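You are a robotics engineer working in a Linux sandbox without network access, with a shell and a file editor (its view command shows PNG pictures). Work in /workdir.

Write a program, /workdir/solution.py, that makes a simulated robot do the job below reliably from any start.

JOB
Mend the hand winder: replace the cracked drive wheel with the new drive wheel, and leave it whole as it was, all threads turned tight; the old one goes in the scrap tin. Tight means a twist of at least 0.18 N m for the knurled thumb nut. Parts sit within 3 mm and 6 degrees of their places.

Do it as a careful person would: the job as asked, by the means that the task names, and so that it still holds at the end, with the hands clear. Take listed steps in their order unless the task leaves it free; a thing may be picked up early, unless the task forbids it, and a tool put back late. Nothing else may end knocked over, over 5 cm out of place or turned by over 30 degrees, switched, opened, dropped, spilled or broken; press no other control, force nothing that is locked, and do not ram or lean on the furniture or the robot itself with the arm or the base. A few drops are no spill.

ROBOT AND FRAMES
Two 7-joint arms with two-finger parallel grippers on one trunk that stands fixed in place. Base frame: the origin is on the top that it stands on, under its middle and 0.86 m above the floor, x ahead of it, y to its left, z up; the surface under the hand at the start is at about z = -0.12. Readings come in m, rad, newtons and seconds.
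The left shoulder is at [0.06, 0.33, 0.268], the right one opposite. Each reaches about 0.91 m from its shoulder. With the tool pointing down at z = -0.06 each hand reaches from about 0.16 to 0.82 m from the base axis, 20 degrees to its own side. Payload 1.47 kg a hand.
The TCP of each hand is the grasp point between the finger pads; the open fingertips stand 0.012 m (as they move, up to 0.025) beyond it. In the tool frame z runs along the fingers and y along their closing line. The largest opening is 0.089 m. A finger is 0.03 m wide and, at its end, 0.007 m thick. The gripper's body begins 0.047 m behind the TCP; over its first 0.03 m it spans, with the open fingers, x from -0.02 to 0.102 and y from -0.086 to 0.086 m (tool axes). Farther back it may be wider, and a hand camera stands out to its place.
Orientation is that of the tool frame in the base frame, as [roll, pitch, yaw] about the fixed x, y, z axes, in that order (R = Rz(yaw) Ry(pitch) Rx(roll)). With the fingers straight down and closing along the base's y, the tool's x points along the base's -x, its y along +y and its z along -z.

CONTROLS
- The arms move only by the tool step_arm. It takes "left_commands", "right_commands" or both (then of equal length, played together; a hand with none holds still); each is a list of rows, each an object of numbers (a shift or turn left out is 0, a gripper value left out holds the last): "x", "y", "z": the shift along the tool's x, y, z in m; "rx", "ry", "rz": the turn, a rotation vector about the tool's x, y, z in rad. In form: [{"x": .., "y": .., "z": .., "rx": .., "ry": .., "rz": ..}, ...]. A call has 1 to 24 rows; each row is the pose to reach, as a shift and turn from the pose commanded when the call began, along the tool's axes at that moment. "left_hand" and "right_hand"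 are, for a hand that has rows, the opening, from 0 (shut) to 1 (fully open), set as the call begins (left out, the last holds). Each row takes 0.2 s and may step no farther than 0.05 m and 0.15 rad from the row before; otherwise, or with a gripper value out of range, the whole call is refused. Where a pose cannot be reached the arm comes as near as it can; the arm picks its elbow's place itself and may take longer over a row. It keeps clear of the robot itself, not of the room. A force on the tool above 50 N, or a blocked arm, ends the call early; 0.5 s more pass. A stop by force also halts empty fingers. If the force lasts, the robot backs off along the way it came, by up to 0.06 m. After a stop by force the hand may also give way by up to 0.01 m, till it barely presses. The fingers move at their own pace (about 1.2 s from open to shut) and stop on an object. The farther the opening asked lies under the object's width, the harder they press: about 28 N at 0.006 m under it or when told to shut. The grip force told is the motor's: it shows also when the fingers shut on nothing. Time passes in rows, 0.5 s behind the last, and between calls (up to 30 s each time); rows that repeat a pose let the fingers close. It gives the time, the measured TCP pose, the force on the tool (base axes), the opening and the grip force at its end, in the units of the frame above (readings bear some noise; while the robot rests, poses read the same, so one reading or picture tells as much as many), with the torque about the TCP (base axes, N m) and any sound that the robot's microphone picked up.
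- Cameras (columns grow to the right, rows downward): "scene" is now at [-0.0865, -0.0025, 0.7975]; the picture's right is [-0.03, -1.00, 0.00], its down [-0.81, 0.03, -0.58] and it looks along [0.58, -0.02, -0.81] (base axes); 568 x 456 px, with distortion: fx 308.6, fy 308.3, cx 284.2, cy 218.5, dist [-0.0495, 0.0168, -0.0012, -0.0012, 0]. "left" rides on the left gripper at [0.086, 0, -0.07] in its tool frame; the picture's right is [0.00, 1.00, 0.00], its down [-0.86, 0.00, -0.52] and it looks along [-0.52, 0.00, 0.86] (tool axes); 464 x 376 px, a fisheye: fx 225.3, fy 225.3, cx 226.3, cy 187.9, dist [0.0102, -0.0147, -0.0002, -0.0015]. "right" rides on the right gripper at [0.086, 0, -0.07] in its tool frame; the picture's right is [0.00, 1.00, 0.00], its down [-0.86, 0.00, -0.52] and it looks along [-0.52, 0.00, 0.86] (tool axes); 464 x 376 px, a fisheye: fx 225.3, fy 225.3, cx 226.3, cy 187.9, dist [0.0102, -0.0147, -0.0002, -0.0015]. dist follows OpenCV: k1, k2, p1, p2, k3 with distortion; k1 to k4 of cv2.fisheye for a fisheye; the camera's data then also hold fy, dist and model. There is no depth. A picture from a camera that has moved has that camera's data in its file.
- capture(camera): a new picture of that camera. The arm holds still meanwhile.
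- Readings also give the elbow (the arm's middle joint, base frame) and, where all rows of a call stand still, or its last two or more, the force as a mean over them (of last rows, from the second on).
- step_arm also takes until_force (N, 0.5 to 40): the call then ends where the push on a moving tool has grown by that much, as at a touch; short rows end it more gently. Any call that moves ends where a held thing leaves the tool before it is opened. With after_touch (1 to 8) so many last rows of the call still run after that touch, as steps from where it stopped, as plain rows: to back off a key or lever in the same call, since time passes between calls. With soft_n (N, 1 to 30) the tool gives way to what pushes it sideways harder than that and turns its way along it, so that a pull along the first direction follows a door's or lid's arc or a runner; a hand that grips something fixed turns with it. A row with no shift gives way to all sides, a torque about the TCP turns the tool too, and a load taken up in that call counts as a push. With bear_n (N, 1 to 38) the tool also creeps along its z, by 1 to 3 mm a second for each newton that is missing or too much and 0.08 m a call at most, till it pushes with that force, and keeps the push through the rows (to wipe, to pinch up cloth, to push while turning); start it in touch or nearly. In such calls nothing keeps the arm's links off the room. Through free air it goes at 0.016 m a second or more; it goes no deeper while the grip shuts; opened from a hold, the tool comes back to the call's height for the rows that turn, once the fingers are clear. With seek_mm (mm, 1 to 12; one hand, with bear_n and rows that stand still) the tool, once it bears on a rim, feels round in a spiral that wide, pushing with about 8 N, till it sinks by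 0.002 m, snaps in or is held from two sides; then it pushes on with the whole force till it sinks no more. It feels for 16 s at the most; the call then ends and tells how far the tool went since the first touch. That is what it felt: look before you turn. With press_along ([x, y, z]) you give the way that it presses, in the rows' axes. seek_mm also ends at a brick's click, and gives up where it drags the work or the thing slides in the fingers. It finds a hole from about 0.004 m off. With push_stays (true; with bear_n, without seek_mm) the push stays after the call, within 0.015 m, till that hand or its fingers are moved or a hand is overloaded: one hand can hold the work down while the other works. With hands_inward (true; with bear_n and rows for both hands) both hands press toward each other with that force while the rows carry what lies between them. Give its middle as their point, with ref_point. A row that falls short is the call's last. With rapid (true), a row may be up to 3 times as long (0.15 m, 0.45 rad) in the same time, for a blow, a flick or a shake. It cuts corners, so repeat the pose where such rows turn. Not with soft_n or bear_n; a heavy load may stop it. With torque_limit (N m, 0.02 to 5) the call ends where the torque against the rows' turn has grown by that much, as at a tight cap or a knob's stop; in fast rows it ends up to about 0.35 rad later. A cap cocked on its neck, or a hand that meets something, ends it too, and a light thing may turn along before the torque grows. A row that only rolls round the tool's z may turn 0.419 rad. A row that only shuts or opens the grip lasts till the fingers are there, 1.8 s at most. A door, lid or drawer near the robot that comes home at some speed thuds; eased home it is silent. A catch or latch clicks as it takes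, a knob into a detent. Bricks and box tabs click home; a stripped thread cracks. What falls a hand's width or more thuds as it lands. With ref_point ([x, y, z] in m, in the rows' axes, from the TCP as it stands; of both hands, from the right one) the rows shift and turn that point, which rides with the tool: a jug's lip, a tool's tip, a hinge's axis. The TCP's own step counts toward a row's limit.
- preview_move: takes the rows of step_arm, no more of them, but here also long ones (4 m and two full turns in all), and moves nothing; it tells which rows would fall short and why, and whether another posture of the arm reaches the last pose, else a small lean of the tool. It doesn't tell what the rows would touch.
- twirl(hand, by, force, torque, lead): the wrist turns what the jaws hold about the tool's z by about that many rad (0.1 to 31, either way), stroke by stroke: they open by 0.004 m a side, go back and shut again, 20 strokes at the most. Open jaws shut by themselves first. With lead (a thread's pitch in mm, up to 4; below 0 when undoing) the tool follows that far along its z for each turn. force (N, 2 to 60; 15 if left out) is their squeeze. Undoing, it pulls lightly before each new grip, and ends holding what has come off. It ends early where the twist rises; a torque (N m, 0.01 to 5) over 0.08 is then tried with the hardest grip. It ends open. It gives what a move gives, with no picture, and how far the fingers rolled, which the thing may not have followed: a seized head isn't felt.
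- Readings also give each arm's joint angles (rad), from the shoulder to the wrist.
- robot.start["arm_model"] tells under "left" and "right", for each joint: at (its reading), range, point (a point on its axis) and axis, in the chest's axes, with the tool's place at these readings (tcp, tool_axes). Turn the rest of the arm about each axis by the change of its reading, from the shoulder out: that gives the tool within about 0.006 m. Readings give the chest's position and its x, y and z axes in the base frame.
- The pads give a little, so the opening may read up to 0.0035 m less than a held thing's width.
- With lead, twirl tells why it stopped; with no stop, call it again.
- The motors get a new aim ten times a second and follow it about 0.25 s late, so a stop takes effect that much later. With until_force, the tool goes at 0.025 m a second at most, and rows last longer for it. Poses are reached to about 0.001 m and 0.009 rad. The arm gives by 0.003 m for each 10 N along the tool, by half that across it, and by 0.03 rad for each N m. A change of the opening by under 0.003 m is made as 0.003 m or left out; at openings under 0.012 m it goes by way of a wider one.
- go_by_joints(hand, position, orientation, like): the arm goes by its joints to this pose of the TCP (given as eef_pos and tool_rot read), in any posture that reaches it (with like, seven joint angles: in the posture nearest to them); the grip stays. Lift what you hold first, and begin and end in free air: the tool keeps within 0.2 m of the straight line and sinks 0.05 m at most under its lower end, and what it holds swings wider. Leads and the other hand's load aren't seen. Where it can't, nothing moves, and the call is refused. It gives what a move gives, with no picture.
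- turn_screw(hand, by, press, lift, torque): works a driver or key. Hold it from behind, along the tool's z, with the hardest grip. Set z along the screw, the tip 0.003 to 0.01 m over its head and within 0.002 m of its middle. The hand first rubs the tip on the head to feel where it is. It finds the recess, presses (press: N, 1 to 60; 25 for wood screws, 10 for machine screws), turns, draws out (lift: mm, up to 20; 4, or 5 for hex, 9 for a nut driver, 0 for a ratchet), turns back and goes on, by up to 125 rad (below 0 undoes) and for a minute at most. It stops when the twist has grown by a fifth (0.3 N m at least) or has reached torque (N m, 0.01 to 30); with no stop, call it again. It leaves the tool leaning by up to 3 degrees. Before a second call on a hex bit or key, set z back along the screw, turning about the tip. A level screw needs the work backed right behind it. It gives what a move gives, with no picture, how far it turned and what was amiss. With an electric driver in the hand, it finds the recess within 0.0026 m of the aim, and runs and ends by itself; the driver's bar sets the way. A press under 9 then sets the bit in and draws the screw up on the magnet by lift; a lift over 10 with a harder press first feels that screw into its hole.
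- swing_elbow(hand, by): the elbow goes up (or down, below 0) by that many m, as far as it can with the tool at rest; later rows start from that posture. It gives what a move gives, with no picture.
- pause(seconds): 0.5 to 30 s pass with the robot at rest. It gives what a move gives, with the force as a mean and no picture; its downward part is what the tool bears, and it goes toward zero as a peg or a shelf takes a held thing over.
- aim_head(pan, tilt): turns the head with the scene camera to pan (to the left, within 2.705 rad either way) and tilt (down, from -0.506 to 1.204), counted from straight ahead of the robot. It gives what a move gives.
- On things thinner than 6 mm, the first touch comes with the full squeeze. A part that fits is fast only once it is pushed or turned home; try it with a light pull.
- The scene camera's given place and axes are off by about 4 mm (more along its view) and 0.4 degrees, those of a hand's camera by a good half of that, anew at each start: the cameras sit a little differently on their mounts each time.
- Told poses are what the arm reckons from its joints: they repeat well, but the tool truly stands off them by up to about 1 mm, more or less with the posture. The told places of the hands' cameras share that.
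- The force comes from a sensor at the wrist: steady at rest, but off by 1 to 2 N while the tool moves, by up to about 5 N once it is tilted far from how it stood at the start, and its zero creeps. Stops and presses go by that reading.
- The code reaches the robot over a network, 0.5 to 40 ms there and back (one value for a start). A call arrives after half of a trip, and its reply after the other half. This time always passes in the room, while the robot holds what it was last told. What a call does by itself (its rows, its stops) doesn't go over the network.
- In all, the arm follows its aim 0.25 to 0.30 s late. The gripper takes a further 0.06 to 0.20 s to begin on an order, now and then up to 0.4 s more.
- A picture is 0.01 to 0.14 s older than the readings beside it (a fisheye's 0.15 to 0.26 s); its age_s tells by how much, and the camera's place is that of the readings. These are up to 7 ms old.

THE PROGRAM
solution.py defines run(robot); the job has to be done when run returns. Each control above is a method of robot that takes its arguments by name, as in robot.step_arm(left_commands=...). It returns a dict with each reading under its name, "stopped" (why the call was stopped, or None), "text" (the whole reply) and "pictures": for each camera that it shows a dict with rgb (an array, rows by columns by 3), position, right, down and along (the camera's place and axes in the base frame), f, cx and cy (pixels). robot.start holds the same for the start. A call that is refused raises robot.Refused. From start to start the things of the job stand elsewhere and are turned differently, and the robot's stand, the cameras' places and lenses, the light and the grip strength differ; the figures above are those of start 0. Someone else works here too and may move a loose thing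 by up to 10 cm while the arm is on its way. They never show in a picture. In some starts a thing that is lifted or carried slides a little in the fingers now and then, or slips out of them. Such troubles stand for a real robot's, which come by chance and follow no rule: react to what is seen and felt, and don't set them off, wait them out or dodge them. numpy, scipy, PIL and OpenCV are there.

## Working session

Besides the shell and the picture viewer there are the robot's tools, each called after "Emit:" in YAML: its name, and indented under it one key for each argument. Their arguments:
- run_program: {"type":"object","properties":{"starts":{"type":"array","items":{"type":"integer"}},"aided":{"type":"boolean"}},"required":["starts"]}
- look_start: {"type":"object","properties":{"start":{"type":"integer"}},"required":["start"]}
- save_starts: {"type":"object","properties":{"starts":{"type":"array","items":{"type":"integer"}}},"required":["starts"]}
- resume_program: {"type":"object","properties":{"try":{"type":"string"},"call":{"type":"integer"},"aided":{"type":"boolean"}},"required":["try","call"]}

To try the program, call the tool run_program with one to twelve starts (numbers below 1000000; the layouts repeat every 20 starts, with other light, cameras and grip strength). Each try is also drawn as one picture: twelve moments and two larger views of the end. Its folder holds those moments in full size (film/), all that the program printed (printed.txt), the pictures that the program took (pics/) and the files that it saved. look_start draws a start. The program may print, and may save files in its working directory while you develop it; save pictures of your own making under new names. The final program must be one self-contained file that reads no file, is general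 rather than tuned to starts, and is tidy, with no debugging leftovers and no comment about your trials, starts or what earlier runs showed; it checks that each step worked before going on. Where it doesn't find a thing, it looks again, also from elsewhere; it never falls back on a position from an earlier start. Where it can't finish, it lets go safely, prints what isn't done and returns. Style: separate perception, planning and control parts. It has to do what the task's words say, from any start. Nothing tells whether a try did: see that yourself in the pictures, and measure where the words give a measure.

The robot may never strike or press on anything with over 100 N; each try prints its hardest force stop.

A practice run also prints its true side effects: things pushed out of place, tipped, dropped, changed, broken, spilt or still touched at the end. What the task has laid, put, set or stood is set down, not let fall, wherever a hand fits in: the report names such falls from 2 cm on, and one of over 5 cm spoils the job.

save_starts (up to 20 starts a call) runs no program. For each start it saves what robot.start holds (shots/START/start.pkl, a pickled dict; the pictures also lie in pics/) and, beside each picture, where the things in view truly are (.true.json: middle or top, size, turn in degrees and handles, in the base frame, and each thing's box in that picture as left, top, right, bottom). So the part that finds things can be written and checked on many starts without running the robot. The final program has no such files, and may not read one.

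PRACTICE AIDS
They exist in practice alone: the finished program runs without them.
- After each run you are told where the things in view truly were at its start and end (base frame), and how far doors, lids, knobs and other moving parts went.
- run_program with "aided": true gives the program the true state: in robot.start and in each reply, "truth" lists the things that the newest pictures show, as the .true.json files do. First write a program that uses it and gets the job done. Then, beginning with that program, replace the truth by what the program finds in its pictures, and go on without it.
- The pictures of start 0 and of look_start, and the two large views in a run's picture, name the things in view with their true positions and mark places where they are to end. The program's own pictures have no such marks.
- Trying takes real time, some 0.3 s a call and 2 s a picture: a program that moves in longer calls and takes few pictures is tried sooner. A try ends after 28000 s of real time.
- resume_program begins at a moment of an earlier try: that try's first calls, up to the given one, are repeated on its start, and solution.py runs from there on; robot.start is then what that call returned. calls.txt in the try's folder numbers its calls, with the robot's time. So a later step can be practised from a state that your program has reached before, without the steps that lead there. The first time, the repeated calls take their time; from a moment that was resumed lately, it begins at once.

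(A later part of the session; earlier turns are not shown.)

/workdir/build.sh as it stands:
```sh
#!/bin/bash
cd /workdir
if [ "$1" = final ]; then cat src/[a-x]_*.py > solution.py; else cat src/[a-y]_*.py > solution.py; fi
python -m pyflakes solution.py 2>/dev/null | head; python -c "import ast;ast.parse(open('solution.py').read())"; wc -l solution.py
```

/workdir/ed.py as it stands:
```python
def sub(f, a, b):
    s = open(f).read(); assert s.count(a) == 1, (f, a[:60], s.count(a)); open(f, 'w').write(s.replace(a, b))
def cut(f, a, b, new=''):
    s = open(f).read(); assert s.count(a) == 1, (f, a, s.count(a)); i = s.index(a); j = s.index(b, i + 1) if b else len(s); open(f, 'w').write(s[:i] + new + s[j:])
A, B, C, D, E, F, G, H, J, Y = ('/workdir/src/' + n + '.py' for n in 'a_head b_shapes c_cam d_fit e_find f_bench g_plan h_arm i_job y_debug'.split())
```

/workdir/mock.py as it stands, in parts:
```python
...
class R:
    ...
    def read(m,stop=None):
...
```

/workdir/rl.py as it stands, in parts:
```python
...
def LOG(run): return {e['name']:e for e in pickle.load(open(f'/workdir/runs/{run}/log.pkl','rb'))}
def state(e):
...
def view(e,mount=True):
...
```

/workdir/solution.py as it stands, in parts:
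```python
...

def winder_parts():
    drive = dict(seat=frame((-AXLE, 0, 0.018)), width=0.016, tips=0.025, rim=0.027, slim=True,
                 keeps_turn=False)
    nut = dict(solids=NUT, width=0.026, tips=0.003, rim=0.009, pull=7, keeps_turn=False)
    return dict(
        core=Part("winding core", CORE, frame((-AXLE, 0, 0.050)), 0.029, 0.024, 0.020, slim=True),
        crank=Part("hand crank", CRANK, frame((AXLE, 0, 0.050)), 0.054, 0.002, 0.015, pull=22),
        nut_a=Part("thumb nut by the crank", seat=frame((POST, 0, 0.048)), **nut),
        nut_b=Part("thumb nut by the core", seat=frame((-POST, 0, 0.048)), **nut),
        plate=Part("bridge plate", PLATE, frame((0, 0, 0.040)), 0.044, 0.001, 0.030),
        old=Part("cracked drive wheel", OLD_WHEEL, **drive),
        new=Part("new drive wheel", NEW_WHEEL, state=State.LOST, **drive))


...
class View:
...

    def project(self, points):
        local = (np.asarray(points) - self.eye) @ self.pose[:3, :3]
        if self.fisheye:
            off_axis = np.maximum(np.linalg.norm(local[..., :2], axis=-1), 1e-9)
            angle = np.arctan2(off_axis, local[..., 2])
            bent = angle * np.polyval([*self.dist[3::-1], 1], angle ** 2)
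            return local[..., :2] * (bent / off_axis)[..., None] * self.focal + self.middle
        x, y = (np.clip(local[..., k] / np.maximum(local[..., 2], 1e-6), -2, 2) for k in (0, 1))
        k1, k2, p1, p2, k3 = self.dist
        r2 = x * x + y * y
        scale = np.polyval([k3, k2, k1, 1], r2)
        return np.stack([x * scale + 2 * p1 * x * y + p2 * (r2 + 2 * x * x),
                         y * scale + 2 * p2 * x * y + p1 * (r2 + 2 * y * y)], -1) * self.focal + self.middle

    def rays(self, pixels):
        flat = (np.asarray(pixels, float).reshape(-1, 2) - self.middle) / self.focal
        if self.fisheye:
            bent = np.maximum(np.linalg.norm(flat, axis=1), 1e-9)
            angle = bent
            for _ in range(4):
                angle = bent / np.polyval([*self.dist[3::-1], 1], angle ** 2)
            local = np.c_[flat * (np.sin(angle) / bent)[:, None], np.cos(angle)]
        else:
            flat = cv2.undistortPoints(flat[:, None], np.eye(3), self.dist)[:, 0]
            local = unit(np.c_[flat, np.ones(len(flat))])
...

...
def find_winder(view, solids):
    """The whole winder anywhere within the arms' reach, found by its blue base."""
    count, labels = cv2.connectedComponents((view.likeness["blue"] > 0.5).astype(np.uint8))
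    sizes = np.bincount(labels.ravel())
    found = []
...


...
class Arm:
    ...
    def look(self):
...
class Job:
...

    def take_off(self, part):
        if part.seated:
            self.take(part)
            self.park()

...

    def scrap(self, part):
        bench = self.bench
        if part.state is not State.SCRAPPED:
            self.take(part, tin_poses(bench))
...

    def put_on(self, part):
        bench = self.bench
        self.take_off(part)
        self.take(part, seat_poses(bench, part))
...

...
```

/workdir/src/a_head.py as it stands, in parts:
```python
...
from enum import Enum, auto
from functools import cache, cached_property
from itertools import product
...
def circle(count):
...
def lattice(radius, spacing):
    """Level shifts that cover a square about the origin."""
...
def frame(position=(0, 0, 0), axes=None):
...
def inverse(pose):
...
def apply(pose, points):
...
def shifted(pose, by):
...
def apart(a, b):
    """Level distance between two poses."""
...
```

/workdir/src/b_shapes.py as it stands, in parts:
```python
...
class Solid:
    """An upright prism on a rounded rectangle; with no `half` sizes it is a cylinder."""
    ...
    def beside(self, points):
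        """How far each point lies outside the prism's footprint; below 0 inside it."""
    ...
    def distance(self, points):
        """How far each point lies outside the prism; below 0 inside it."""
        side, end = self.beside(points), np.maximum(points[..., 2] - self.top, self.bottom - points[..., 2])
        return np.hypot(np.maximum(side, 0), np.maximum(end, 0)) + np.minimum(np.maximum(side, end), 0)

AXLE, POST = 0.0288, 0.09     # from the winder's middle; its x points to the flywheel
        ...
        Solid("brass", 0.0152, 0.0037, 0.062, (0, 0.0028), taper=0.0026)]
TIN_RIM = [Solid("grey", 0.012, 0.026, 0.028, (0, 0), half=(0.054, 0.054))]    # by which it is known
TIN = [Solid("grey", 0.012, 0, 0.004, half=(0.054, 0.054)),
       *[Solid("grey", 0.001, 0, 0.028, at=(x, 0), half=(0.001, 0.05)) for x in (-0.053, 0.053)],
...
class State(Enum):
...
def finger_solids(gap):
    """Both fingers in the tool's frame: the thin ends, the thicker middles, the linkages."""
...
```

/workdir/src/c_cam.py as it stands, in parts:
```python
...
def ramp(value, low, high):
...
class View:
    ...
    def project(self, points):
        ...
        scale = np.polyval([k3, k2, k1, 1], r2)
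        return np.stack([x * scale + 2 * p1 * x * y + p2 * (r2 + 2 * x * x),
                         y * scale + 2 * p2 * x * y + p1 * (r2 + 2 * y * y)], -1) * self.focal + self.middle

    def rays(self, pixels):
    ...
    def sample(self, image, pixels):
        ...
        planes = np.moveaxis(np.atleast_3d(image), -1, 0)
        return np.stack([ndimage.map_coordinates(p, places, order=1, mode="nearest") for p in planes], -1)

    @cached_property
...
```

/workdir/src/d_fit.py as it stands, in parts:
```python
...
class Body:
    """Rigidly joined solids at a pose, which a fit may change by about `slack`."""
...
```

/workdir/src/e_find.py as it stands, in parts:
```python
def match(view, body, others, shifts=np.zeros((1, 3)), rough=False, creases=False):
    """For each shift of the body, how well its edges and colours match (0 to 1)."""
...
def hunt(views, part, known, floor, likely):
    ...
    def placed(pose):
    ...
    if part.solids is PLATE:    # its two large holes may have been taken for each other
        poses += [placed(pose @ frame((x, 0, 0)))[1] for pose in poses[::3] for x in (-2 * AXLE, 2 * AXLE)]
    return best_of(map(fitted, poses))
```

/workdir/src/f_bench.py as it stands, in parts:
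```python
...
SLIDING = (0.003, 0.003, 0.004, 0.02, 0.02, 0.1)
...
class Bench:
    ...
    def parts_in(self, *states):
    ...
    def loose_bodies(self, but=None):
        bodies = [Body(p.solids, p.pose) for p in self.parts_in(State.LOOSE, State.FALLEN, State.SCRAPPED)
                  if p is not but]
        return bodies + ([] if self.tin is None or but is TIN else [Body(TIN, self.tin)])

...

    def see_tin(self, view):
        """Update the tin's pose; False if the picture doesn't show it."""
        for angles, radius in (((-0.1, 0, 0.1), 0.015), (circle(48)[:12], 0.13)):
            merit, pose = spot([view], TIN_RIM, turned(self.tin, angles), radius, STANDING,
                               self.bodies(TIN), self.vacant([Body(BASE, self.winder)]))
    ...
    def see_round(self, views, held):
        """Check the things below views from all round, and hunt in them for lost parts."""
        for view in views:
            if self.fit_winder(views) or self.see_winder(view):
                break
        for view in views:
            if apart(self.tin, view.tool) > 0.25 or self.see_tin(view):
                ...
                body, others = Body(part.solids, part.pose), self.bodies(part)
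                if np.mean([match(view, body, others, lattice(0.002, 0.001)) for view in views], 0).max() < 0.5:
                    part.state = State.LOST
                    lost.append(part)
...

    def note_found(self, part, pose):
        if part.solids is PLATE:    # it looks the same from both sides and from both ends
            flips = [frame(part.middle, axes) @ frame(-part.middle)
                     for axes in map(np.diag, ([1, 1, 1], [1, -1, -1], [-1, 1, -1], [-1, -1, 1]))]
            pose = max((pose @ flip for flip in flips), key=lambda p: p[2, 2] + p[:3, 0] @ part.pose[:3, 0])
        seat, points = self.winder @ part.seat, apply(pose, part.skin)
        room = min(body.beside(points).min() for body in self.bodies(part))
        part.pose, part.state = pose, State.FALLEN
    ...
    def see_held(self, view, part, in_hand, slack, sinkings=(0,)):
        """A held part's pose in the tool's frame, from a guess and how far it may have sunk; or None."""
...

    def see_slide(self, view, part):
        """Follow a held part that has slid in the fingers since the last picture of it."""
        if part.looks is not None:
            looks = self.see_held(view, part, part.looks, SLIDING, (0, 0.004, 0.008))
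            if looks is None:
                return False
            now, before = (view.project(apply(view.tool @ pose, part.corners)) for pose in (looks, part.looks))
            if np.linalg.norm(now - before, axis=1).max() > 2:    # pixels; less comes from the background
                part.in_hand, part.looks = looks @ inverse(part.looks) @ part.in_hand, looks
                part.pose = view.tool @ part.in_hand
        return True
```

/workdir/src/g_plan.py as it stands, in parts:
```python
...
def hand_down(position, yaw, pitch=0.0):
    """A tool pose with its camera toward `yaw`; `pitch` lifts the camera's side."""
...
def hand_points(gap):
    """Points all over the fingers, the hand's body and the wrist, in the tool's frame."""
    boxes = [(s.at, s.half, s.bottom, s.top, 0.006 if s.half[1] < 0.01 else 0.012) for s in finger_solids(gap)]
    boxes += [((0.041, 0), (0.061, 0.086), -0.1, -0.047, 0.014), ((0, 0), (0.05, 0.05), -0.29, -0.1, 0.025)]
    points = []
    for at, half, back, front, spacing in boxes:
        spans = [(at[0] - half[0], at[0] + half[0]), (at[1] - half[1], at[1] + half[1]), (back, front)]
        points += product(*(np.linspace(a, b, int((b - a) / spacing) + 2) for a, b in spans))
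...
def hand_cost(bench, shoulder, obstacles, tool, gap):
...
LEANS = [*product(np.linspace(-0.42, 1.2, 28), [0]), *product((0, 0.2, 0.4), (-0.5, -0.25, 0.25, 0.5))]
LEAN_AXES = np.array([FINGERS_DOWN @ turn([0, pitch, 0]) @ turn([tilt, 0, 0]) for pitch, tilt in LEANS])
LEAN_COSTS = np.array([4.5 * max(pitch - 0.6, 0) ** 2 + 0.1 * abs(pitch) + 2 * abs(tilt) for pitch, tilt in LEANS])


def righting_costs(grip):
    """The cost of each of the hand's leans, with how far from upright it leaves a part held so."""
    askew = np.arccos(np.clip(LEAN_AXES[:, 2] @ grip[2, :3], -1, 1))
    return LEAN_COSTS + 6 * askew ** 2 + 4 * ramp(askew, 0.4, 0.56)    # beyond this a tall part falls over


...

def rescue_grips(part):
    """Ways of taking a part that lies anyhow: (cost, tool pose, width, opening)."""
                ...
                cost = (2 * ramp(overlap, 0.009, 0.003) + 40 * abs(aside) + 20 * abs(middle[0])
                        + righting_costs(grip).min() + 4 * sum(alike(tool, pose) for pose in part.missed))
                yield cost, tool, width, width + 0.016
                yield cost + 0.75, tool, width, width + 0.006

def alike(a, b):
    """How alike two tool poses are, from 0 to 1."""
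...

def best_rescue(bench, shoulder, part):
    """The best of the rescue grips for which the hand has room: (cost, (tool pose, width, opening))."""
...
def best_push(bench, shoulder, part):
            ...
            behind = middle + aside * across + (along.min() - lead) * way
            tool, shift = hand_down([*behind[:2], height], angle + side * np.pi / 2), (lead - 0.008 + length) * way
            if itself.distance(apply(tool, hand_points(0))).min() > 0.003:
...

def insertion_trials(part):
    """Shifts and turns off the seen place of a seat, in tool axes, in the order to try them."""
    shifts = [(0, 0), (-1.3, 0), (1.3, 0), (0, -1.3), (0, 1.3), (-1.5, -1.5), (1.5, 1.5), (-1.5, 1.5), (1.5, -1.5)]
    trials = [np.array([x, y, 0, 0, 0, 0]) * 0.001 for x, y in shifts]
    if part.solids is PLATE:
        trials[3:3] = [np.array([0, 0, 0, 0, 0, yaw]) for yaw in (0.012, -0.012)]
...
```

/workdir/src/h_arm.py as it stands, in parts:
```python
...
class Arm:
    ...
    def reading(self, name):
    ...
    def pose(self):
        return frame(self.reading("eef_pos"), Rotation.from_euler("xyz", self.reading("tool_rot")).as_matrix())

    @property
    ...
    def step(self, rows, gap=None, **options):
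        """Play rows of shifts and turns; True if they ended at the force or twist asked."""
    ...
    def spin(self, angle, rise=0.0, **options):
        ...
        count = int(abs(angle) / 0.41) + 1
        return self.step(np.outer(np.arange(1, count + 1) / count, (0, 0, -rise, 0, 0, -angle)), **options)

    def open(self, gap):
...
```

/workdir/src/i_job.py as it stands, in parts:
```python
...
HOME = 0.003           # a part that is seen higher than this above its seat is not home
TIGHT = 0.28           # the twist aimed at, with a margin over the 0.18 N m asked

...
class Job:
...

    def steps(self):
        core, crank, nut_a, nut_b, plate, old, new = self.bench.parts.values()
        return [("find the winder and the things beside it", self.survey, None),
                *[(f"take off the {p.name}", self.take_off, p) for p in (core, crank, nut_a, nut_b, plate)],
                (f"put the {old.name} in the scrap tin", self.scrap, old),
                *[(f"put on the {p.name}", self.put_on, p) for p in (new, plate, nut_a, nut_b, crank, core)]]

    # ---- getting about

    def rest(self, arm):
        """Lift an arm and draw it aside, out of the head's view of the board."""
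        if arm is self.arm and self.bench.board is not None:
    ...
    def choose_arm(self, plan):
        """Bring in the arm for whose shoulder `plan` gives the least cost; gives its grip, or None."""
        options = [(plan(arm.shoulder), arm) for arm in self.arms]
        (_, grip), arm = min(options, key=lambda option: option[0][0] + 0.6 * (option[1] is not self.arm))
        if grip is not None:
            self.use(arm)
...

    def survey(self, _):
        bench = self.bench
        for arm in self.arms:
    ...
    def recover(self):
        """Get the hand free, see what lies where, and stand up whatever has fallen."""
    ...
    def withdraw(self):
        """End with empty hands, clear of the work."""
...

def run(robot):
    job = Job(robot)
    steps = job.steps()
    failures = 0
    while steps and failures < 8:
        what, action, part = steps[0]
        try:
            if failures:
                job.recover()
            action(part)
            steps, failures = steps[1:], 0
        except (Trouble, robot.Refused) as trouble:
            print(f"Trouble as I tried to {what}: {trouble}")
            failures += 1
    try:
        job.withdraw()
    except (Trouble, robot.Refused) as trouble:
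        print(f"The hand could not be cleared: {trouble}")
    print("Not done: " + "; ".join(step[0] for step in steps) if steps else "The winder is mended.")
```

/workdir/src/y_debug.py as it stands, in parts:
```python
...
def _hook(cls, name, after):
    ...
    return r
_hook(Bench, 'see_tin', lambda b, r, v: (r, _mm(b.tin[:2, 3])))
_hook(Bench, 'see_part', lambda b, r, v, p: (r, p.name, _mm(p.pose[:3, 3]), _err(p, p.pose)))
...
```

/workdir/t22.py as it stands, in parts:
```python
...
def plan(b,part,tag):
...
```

```bash
cd /workdir && cat > e3.py <<'EOF'
from ed import *
sub(B, '''TIN_RIM = [Solid("grey", 0.012, 0.026, 0.028, (0, 0), half=(0.054, 0.054))]    # by which it is known
''', '''TIN_EDGES = [Solid("grey", 0.012, z, z + 0.002, (0, 0), half=(0.054, 0.054)) for z in (0, 0.026)]
''')
sub(B, '''        side, end = self.beside(points), np.maximum(points[..., 2] - self.top, self.bottom - points[..., 2])
''', '''        side = self.beside(points)
        end = np.maximum(points[..., 2] - self.top, self.bottom - points[..., 2])
''')
for f in (F, Y):
    s = open(f).read().replace('TIN_RIM', 'TIN_EDGES'); open(f, 'w').write(s)
sub(F, '''    def see_tin(self, view):
        """Update the tin's pose; False if the picture doesn't show it."""
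        for angles, radius in (((-0.1, 0, 0.1), 0.015), (circle(48)[:12], 0.13)):
            merit, pose = spot([view], TIN_EDGES,''', '''    def see_tin(self, *views):
        """Update the tin's pose; False if the pictures don't show it."""
        for angles, radius in (((-0.1, 0, 0.1), 0.035), (circle(48)[:12], 0.13)):
            merit, pose = spot(views, TIN_EDGES,''')
sub(F, '''        for view in views:
            if apart(self.tin, view.tool) > 0.25 or self.see_tin(view):
                break
''', '''        if apart(self.tin, views[0].tool) < 0.25:
            self.see_tin(*views)
''')
sub(C, '''        return np.stack([x * scale + 2 * p1 * x * y + p2 * (r2 + 2 * x * x),
                         y * scale + 2 * p2 * x * y + p1 * (r2 + 2 * y * y)], -1) * self.focal + self.middle
''', '''        flat = np.stack([x * scale + 2 * p1 * x * y + p2 * (r2 + 2 * x * x),
                         y * scale + 2 * p2 * x * y + p1 * (r2 + 2 * y * y)], -1)
        return flat * self.focal + self.middle
''')
sub(C, '''        return np.stack([ndimage.map_coordinates(p, places, order=1, mode="nearest") for p in planes], -1)
''', '''        return np.stack([ndimage.map_coordinates(plane, places, order=1, mode="nearest")
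                         for plane in planes], -1)
''')
sub(E, '''        poses += [placed(pose @ frame((x, 0, 0)))[1] for pose in poses[::3] for x in (-2 * AXLE, 2 * AXLE)]
''', '''        poses += [placed(pose @ frame((x, 0, 0)))[1] for pose in poses[::3]
                  for x in (-2 * AXLE, 2 * AXLE)]
''')
sub(F, '''        bodies = [Body(p.solids, p.pose) for p in self.parts_in(State.LOOSE, State.FALLEN, State.SCRAPPED)
                  if p is not but]
''', '''        parts = self.parts_in(State.LOOSE, State.FALLEN, State.SCRAPPED)
        bodies = [Body(p.solids, p.pose) for p in parts if p is not but]
''')
sub(F, '''                if np.mean([match(view, body, others, lattice(0.002, 0.001)) for view in views], 0).max() < 0.5:
''', '''                scores = [match(view, body, others, lattice(0.002, 0.001)) for view in views]
                if np.mean(scores, axis=0).max() < 0.5:
''')
sub(F, '''            pose = max((pose @ flip for flip in flips), key=lambda p: p[2, 2] + p[:3, 0] @ part.pose[:3, 0])
''', '''            pose = max((pose @ flip for flip in flips),
                       key=lambda flipped: flipped[2, 2] + flipped[:3, 0] @ part.pose[:3, 0])
''')
sub(F, '''    def note_found(self, part, pose):
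''', '''    def note_found(self, part, pose):
        """Tell from the pose in which a lost part is found what state it is in."""
''')
cut(F, "    def see_slide(self", None, '''    def see_slide(self, view, part):
        """Follow a held part that has slid in the fingers; False if it can't be made out any more."""
        if part.looks is None:
            return True
        looks = self.see_held(view, part, part.looks, SLIDING, (0, 0.004, 0.008))
        if looks is None:
            return False
        now, before = (view.project(apply(view.tool @ p, part.corners)) for p in (looks, part.looks))
        if np.linalg.norm(now - before, axis=1).max() > 2:    # pixels; less comes from the background
            part.in_hand, part.looks = looks @ inverse(part.looks) @ part.in_hand, looks
            part.pose = view.tool @ part.in_hand
        return True
''')
sub(G, '''    boxes = [(s.at, s.half, s.bottom, s.top, 0.006 if s.half[1] < 0.01 else 0.012) for s in finger_solids(gap)]
    boxes += [((0.041, 0), (0.061, 0.086), -0.1, -0.047, 0.014), ((0, 0), (0.05, 0.05), -0.29, -0.1, 0.025)]
''', '''    boxes = [(s.at, s.half, s.bottom, s.top, 0.006 if s.half[1] < 0.01 else 0.012)
             for s in finger_solids(gap)]
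    boxes += [((0.041, 0), (0.061, 0.086), -0.1, -0.047, 0.014),
              ((0, 0), (0.05, 0.05), -0.29, -0.1, 0.025)]
''')
sub(G, '''LEAN_COSTS = np.array([4.5 * max(pitch - 0.6, 0) ** 2 + 0.1 * abs(pitch) + 2 * abs(tilt) for pitch, tilt in LEANS])
''', '''LEAN_COSTS = np.array([4.5 * max(pitch - 0.6, 0) ** 2 + 0.1 * abs(pitch) + 2 * abs(tilt)
                       for pitch, tilt in LEANS])
''')
sub(G, '''    return LEAN_COSTS + 6 * askew ** 2 + 4 * ramp(askew, 0.4, 0.56)    # beyond this a tall part falls over
''', '''    toppling = ramp(askew, 0.4, 0.56)
    return LEAN_COSTS + 6 * askew ** 2 + 4 * toppling
''')
sub(G, '''                        + righting_costs(grip).min() + 4 * sum(alike(tool, pose) for pose in part.missed))
''', '''                        + righting_costs(grip).min() + repeat_cost(part, tool))
''')
cut(G, "def alike(a, b):", "def best_rescue(", '')
sub(G, "def rescue_grips(part):", '''def repeat_cost(part, tool):
    """The cost of trying a tool pose that is like those that have missed the part before."""
    unlike = [np.linalg.norm(tool[:3, 3] - pose[:3, 3])
              + 0.02 * np.linalg.norm(tool[:3, :3] - pose[:3, :3]) for pose in part.missed]
    return 4 * ramp(np.array(unlike), 0.02, 0.005).sum()


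def rescue_grips(part):''')
cut(G, "            tool, shift = hand_down([*behind", "def insertion_trials(", '''            tool = hand_down([*behind[:2], height], angle + side * np.pi / 2)
            shift = (lead - 0.008 + length) * way
            if itself.distance(apply(tool, hand_points(0))).min() > 0.003:
                effort = max(hand_cost(bench, shoulder, obstacles, shifted(tool, t * shift), 0)
                             for t in (0, 0.5, 1))
                options.append((cost + effort + 50 * abs(aside) + repeat_cost(part, tool), (tool, shift)))
    return min([(np.inf, None), *options], key=lambda option: option[0])


''')
sub(G, '''    shifts = [(0, 0), (-1.3, 0), (1.3, 0), (0, -1.3), (0, 1.3), (-1.5, -1.5), (1.5, 1.5), (-1.5, 1.5), (1.5, -1.5)]
''', '''    shifts = [(0, 0), (-1.3, 0), (1.3, 0), (0, -1.3), (0, 1.3),
              (-1.5, -1.5), (1.5, 1.5), (-1.5, 1.5), (1.5, -1.5)]    # mm
''')
sub(H, '''        return frame(self.reading("eef_pos"), Rotation.from_euler("xyz", self.reading("tool_rot")).as_matrix())
''', '''        axes = Rotation.from_euler("xyz", self.reading("tool_rot")).as_matrix()
        return frame(self.reading("eef_pos"), axes)
''')
sub(H, '''        return self.step(np.outer(np.arange(1, count + 1) / count, (0, 0, -rise, 0, 0, -angle)), **options)
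''', '''        rows = np.outer(np.arange(1, count + 1) / count, (0, 0, -rise, 0, 0, -angle))
        return self.step(rows, **options)
''')
cut(J, "    def steps(self):", "    # ---- getting about", '''    def steps(self):
        """The steps of the job in their order, each as its words and its action."""
        core, crank, nut_a, nut_b, plate, old, new = self.bench.parts.values()
        return [("find the winder and the things beside it", self.survey),
                *[(f"take off the {part.name}", partial(self.take_off, part))
                  for part in (core, crank, nut_a, nut_b, plate)],
                (f"put the {old.name} in the scrap tin", partial(self.scrap, old)),
                *[(f"put on the {part.name}", partial(self.put_on, part))
                  for part in (new, plate, nut_a, nut_b, crank, core)]]

''')
sub(J, "    def survey(self, _):\n", '''    def survey(self):
        """Find the winder, the board that it stands on, the tin and the new wheel."""
''')
sub(A, "from functools import cache, cached_property", "from functools import cache, cached_property, partial")
sub(J, '''        options = [(plan(arm.shoulder), arm) for arm in self.arms]
        (_, grip), arm = min(options, key=lambda option: option[0][0] + 0.6 * (option[1] is not self.arm))
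''', '''        plans = {arm: plan(arm.shoulder) for arm in self.arms}
        arm = min(plans, key=lambda arm: plans[arm][0] + 0.6 * (arm is not self.arm))
        _, grip = plans[arm]
''')
cut(J, "def run(robot):", None, '''def run(robot):
    job = Job(robot)
    steps, failures = job.steps(), 0
    while steps and failures < PATIENCE:
        what, action = steps[0]
        try:
            if failures:
                job.recover()
            action()
            steps, failures = steps[1:], 0
        except Exception as trouble:    # of any kind: the job must not stop with a part in the air
            print(f"Could not {what} at this attempt: {trouble}")
            failures += 1
    try:
        job.withdraw()
    except Exception as trouble:
        print(f"The hand could not be cleared: {trouble}")
    print("Not done: " + "; ".join(what for what, _ in steps) if steps else "The winder is mended.")
''')
sub(J, "TIGHT = 0.28 ", "PATIENCE = 8           # how many attempts a step gets\nTIGHT = 0.28 ")
sub(Y, "_hook(Bench, 'see_tin', lambda b, r, v: ", "_hook(Bench, 'see_tin', lambda b, r, *v: ")
EOF
PYTHONPATH=. python e3.py; cat src/[a-x]_*.py | awk 'length>105 {print NR": "$0}'
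cat > t35.py <<'EOF'
import sys
exec(open('rl.py').read())
_spot=spot; M=[]
def spot(*a):
    r=_spot(*a); M.append(round(float(r[0]),2)); return r
for run in sorted(glob.glob('runs/'+sys.argv[1])):
    L=list(LOG(run[5:]).values())
    k=[k for k,e in enumerate(L) if 'scrap' in e['where'] and 'peek' in e['where']][-1]; tin=state(L[k+1]).tin
    R=[e for e in L if 'check_round' in e['where']]
    for i in range(0,len(R)-3,4):
        b=state(R[i]); V=[view(e) for e in R[i:i+4]]; M.clear(); t=time.time()
        if apart(b.tin,V[0].tool)<0.25: print(run,R[i]['name'],b.see_tin(*V),M,round(apart(b.tin,tin)*1e3),round(time.time()-t),flush=True)
EOF
OMP_NUM_THREADS=1 python t35.py '030*' > o1 & OMP_NUM_THREADS=1 python t35.py '03[23]*' > o2; wait; cat o1 o2
```

```text
1289:                 options.append((cost + effort + 50 * abs(aside) + repeat_cost(part, tool), (tool, shift)))
runs/030_start43 199 True [1.54] 2 3
runs/030_start43 413 True [1.58] 2 3
runs/030_start48 161 True [1.44] 1 3
runs/030_start48 745 True [1.62] 2 3
runs/033_start74 141 True [1.3] 3 3
runs/033_start75 359 True [1.56] 2 4
runs/033_start76 249 True [1.64] 2 3
```

```bash
cd /workdir && cat > e4.py <<'EOF'
from ed import *
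sub(G, '''                options.append((cost + effort + 50 * abs(aside) + repeat_cost(part, tool), (tool, shift)))
''', '''                effort += 50 * abs(aside) + repeat_cost(part, tool)
                options.append((cost + effort, (tool, shift)))
''')
EOF
PYTHONPATH=. python e4.py; ./build.sh final; cat > lint.py <<'EOF'
import ast,re,builtins,collections
src=open('solution.py').read(); t=ast.parse(src)
words=collections.Counter(re.findall(r'\w+',src))
defs=set()
for n in ast.walk(t):
    if isinstance(n,(ast.FunctionDef,ast.ClassDef)): defs.add(n.name)
    elif isinstance(n,ast.Name) and isinstance(n.ctx,ast.Store): defs.add(n.id)
    elif isinstance(n,ast.alias): defs.add((n.asname or n.name).split('.')[0])
    elif isinstance(n,ast.arg): defs.add(n.arg)
    elif isinstance(n,ast.Attribute) and isinstance(n.ctx,ast.Store): defs.add(n.attr)
    elif isinstance(n,ast.ExceptHandler) and n.name: defs.add(n.name)
print('once:',[d for d in defs if words[d]<2])
print('undefined:',{n.id for n in ast.walk(t) if isinstance(n,ast.Name) and n.id not in defs and not hasattr(builtins,n.id)})
for f in ast.walk(t):
    if isinstance(f,ast.FunctionDef):
        st={n.id for n in ast.walk(f) if isinstance(n,ast.Name) and isinstance(n.ctx,ast.Store)}|{a.arg for a in f.args.args}
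        ld={n.id for n in ast.walk(f) if isinstance(n,ast.Name) and isinstance(n.ctx,ast.Load)}
        u=st-ld-{'_','self'}
        if u: print('unused in',f.name,u)
import symtable
top={s.get_name() for s in symtable.symtable(src,'s','exec').get_symbols() if s.is_assigned() or s.is_imported() or s.is_namespace()}
def walk(tb):
    for s in tb.get_symbols():
        if s.is_global() and s.get_name() not in top and not hasattr(builtins,s.get_name()): print('unknown global',tb.get_name(),s.get_name())
    for c in tb.get_children(): walk(c)
walk(symtable.symtable(src,'s','exec'))
print('no docstring:',[f.name for f in ast.walk(t) if isinstance(f,ast.FunctionDef) and not ast.get_docstring(f) and f.end_lineno-f.lineno>7])
EOF
python lint.py; ./build.sh
```

```text
1956 solution.py
once: []
undefined: set()
unused in find_winder {'count'}
unknown global top self
no docstring: ['winder_parts', 'run', 'project', 'rays', '__init__', 'scrap', 'put_on']
2054 solution.py
```

Emit:
run_program:
  starts: [84]

```text
start 84: the program ran to its end; ended at 1215 s after 689 calls; force stops 0; side effects: none; picture: runs/035_start84/film.png
truly, at the start (base frame, m): large flywheel middle [0.568, -0.129, -0.07], turned 90.0 degrees; drive wheel middle [0.609, 0.101, -0.086], turned -12.0 degrees; bridge plate middle [0.568, -0.1, -0.068], turned 90.0 degrees; winding core middle [0.568, -0.072, -0.031], turned 90.0 degrees; knurled thumb nut middle [0.568, -0.19, -0.056], turned 90.0 degrees; knurled thumb nut middle [0.568, -0.01, -0.056], turned 90.0 degrees; hand crank middle [0.568, -0.129, -0.043], turned 90.0 degrees; scrap tin top [0.493, 0.15, -0.108], turned 90.0 degrees; scrap tin middle [0.493, 0.15, -0.098], turned 90.0 degrees; winder base middle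 [0.568, -0.1, -0.083], turned 90.0 degrees; mending board middle [0.578, -0.1, -0.116], turned 90.0 degrees; hand winder leaflet middle [0.308, -0.1, 0.013], turned 90.0 degrees; blue napkin middle [0.486, -0.525, -0.1], its own corners [[0.562, -0.591, -0.116], [0.571, -0.444, -0.114], [0.407, -0.441, -0.116], [0.404, -0.609, -0.098]], 41% lying open; napkin tray middle [0.573, -0.525, -0.1], turned 90.0 degrees; red napkin middle [0.663, -0.522, -0.098], its own corners [[0.742, -0.609, -0.116], [0.723, -0.441, -0.099], [0.577, -0.445, -0.114], [0.582, -0.602, -0.116]], 40% lying open
truly, at the end (base frame, m): large flywheel middle [0.568, -0.129, -0.07], turned 88.0 degrees; drive wheel middle [0.568, -0.071, -0.068], turned -53.0 degrees; bridge plate middle [0.568, -0.099, -0.068], turned 90.0 degrees; winding core middle [0.569, -0.071, -0.031], turned 84.0 degrees; knurled thumb nut middle [0.568, -0.19, -0.056], turned -30.0 degrees; knurled thumb nut middle [0.568, -0.01, -0.056], turned 85.0 degrees; hand crank middle [0.568, -0.129, -0.043], turned 91.0 degrees; cracked drive wheel middle [0.492, 0.15, -0.082], turned -44.0 degrees; scrap tin top [0.493, 0.15, -0.108], turned 90.0 degrees; blue napkin middle [0.486, -0.525, -0.1], its own corners [[0.562, -0.591, -0.116], [0.571, -0.444, -0.114], [0.407, -0.441, -0.116], [0.404, -0.609, -0.098]], 41% lying open; napkin tray middle [0.573, -0.525, -0.1], turned 90.0 degrees
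Could not take off the bridge plate at this attempt: the bridge plate slipped out of the fingers
Could not take off the bridge plate at this attempt: the fingers did not close on the bridge plate
Could not take off the bridge plate at this attempt: the bridge plate slipped out of the fingers
Could not put on the new drive wheel at this attempt: the new drive wheel slipped out of the fingers
The winder is mended.
[689] end
```

```bash
cd /workdir && grep -n "## spot\|TROUBLE\|FOUND\|hunt\|rescue\|TEXT\|push\|put_aside" runs/035_start84/steps.txt | grep -v capture | cut -c1-170; grep -c "torque asked" runs/035_start84/steps.txt
```

```text
23:## spot board 1 1.81 [575.4, -98.4, -112.2]
24:## spot tin 1 1.48 [479.9, 152.4, -112.2]
252:## @209 TEXT stopped in row 9 (right hand): the held thing left the tool;
253:## @209 TROUBLE the bridge plate slipped out of the fingers
275:## hunt bridge plate 0.79 [563.1, -165.5, -76.4] 
276:## @228 FOUND bridge plate FALLEN [65.5, -4.7, 35.8] 
277:## @228 rescue bridge plate
282:## @232 TROUBLE the fingers did not close on the bridge plate
304:## hunt bridge plate 0.74 [564.8, -175.0, -74.5] 
305:## @251 FOUND bridge plate FALLEN [75.2, -3.5, 37.7] 
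306:## @251 rescue bridge plate
312:## put_aside 
315:## @258 TEXT stopped in row 5 (right hand): the held thing left the tool;
316:## @258 TROUBLE the bridge plate slipped out of the fingers
338:## hunt bridge plate 0.95 [586.5, -246.5, -105.5] 
339:## @277 FOUND bridge plate FALLEN [146.8, 18.3, 6.7] 
340:## @277 rescue bridge plate
346:## put_aside 
368:## hunt bridge plate 0.93 [575.4, -304.0, -112.4] 
369:## @302 FOUND bridge plate LOOSE [204.3, 7.2, -0.2] 
396:## spot tin 1 1.58 [491.0, 150.9, -112.2]
405:## spot wheel 1 1.62 [492.0, 149.3, -108.2]
454:## @366 TEXT stopped in row 1 (left hand): the held thing left the tool; 
455:## @366 TROUBLE the new drive wheel slipped out of the fingers
479:## spot tin 4 1.34 [493.0, 150.6, -112.2]
481:## hunt new drive wheel 0.69 [454.1, -75.4, -90.5] 
482:## @387 FOUND new drive wheel FALLEN [-24.3, -114.0, 21.7] 
483:## @387 rescue new drive wheel
484:## push new drive wheel
510:## spot tin 4 1.39 [492.0, 150.6, -112.2]
512:## hunt new drive wheel 0.69 [448.9, -71.8, -91.6] 
513:## @411 FOUND new drive wheel FALLEN [-27.7, -119.3, 20.6] 
514:## @411 rescue new drive wheel
520:## put_aside 
548:## spot tin 4 1.51 [494.3, 152.3, -112.2]
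550:## hunt new drive wheel 0.82 [656.2, 67.6, -111.6] 
551:## @442 FOUND new drive wheel LOOSE [-167.1, 88.2, 0.6] 
815:## @650 TEXT heard: snap
2
```

View /workdir/runs/035_start84/film.png

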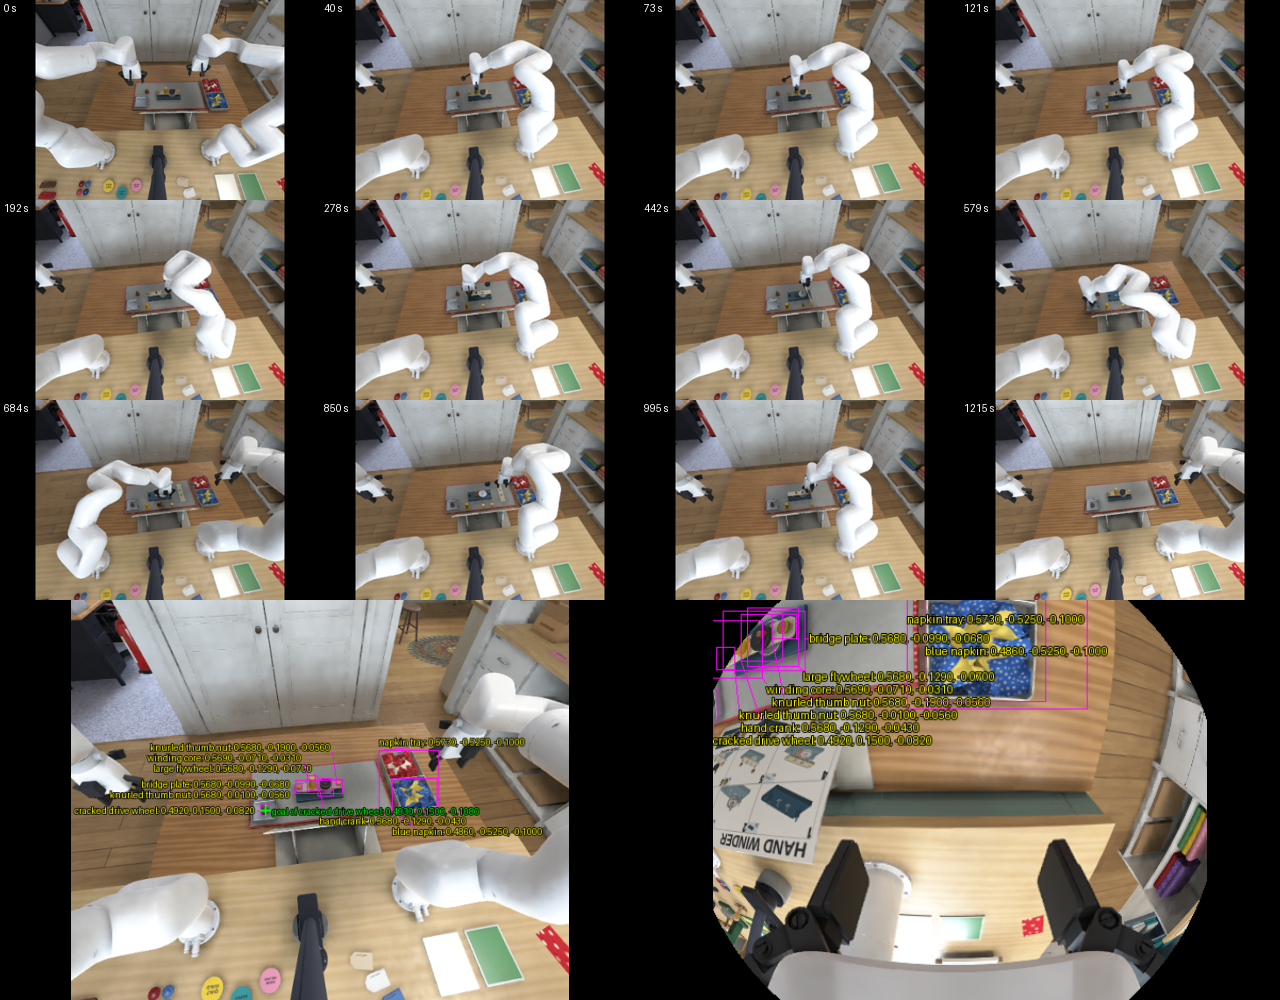

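```bash
cd /workdir && cat > e5.py <<'EOF'
from ed import *
sub(E, "    count, labels = cv2", "    _, labels = cv2")
sub(J, "    def scrap(self, part):\n", '    def scrap(self, part):\n        """Stand a part in the scrap tin."""\n')
sub(J, "    def put_on(self, part):\n", '    def put_on(self, part):\n        """Fit a part to the winder; one that a failed attempt left on it comes off first."""\n')
sub(J, "def run(robot):\n", 'def run(robot):\n    """Work through the steps, putting things right and trying again after each failure."""\n')
sub(J, "    def take_off(self, part):\n", '    def take_off(self, part):\n        """Take a part off the winder and stand it on the board."""\n')
sub(B, "def winder_parts():\n", 'def winder_parts():\n    """The parts in the order in which they come off, and then the new wheel."""\n')
sub(C, "    def project(self, points):\n", '    def project(self, points):\n        """The pixels at which points appear."""\n')
sub(C, "    def rays(self, pixels):\n", '    def rays(self, pixels):\n        """The directions in which pixels look."""\n')
sub(B, "TIN_EDGES = [", "TIN_EDGES = [")
EOF
PYTHONPATH=. python e5.py; ./build.sh final; python lint.py; grep -n "#" solution.py | grep -v "^[0-9]*:# ===" | cut -c1-130 | sed 's/  */ /g' | awk -F'#' '{print $1 ~ /^[0-9]+: *$/ ? $0 : substr($1,1,index($1,":")) "#" $2}' | tr '\n' ';' | cut -c1-3500; rm -rf src_bak6; cp -r src src_bak6; md5sum solution.py
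```

```text
1963 solution.py
once: []
undefined: set()
unknown global top self
no docstring: ['__init__']
105:# Shapes;115:# radii of its lower and upper edge;118:# (x, radius) of round holes on the prism's middle line;119:# how much smaller the radius is at the top;219:# from the winder's middle; its x points to the flywheel;243:# inside its red border;247:# on its place on the winder;248:# standing by itself, or held;249:# lying so that it has to be stood up before it can be used;259:# its pose in the winder's frame;260:# between the fingers;261:# how far above its foot the fingertips take it;262:# how far above its seat it meets what it goes on;263:# it can be taken with a leaning hand;264:# the most that it may take to draw it off;265:# it has to go back turned as it was;268:# its pose in the tool's frame while it is held;269:# the same as the hand's camera alone makes it out;270:# tool poses that have failed to pick it up since it fell;341:# Perception;433:# take the light's own cast from what is nearly grey;469:# shifts along and turns about its own axes; None if it only hides;470:# share of its outline that the last fit found in the pictures;522: # A bright side glows a little into a dark one.;663:# how high over the board the hand looks round;664:# of the grid on which a fallen part is sought;753:# its two large holes may have been taken for each other;761:# slack of a large thing that is seen from afar;762:# slack of a thing that stands on a known level;763:# slack of a part on its seat;764:# slack of a wheel that hangs over an edge;765:# slack of a part that the fingers have just shut on;767:# the merit from which a match of the board or the tin is believed;972:# it looks the same from both sides and from both ends;1012:# pixels; less comes from the background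;1019:# Planning;1023:# from the TCP back to the wrist;1024:# between an open finger and the part;1181:# How the hand may lean to stand a part up, as pitch and sideways tilt, and what each lean costs.;1300:# mm;1343:# Control;1347:# how far the wrist rolls either way;1358:# on the tool;1359:# the error of that pose, once it is known;1360:# the part that it carries;1361:# the opening at which the fingers last closed on something;1362:# how often something was heard to snap home;1466:# The job;1469:# above the board; clears the leaflet that stands beside it;1470:# how far a nut rises for each rad that it is undone;1471:# how far above its seat a nut comes off its thread;1472:# a part that is seen higher than this above its seat is not home;1473:# how many attempts a step gets;1474:# the twist aimed at, with a margin over the 0.18 N m asked;1486:# the one at work; the other rests aside;1499: # ---- getting about;1557: # ---- looking;1640: # ---- handling;1785:# the stud's top, as it was felt;1802: # ---- the thumb nuts;1841: # ---- when something has gone wrong;1956:# of any kind: the job must not stop with a part in the air;
4d6506b14866a1c07ea5314577922b4f  solution.py
```

Emit:
run_program:
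  starts: [100]

```text
start 100: the program ran to its end; ended at 847 s after 500 calls; force stops 0; side effects: none; picture: runs/036_start100/film.png
truly, at the start (base frame, m): large flywheel middle [0.568, -0.129, -0.07], turned 90.0 degrees; drive wheel middle [0.687, 0.078, -0.086], turned -122.0 degrees; bridge plate middle [0.568, -0.1, -0.068], turned 90.0 degrees; winding core middle [0.568, -0.071, -0.031], turned 90.0 degrees; knurled thumb nut middle [0.568, -0.19, -0.056], turned 90.0 degrees; knurled thumb nut middle [0.568, -0.01, -0.056], turned 90.0 degrees; hand crank middle [0.568, -0.129, -0.043], turned 90.0 degrees; cracked drive wheel middle [0.568, -0.071, -0.068], turned 90.0 degrees; scrap tin top [0.493, 0.15, -0.108], turned 90.0 degrees; hand winder leaflet middle [0.308, -0.1, 0.013], turned 90.0 degrees; scrap tin middle [0.493, 0.15, -0.098], turned 90.0 degrees; winder base middle [0.568, -0.1, -0.083], turned 90.0 degrees; mending board middle [0.578, -0.1, -0.116], turned 90.0 degrees; blue napkin middle [0.486, -0.525, -0.1], its own corners [[0.563, -0.591, -0.116], [0.571, -0.444, -0.114], [0.408, -0.441, -0.116], [0.404, -0.609, -0.098]], 41% lying open
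truly, at the end (base frame, m): large flywheel middle [0.568, -0.129, -0.07], turned 90.0 degrees; drive wheel middle [0.567, -0.071, -0.068], turned 149.0 degrees; bridge plate middle [0.568, -0.1, -0.068], turned 90.0 degrees; winding core middle [0.568, -0.071, -0.031], turned 89.0 degrees; knurled thumb nut middle [0.568, -0.19, -0.056], turned 54.0 degrees; knurled thumb nut middle [0.568, -0.01, -0.056], turned 89.0 degrees; hand crank middle [0.568, -0.129, -0.043], turned 91.0 degrees; cracked drive wheel middle [0.492, 0.152, -0.082], turned -45.0 degrees; scrap tin top [0.493, 0.15, -0.108], turned 90.0 degrees; blue napkin middle [0.486, -0.525, -0.1], its own corners [[0.563, -0.591, -0.116], [0.571, -0.444, -0.114], [0.408, -0.441, -0.116], [0.404, -0.609, -0.098]], 41% lying open; napkin tray middle [0.573, -0.525, -0.1], turned 90.0 degrees
The winder is mended.
```

```bash
cd /workdir && grep -n "twirl" runs/036_start100/calls.txt | cut -c1-420; ls runs/036_start100
```

```text
374:374 637.5 s twirl
432:432 753.9 s twirl
calls.txt
film
film.png
pics
printed.txt
solution.py
```

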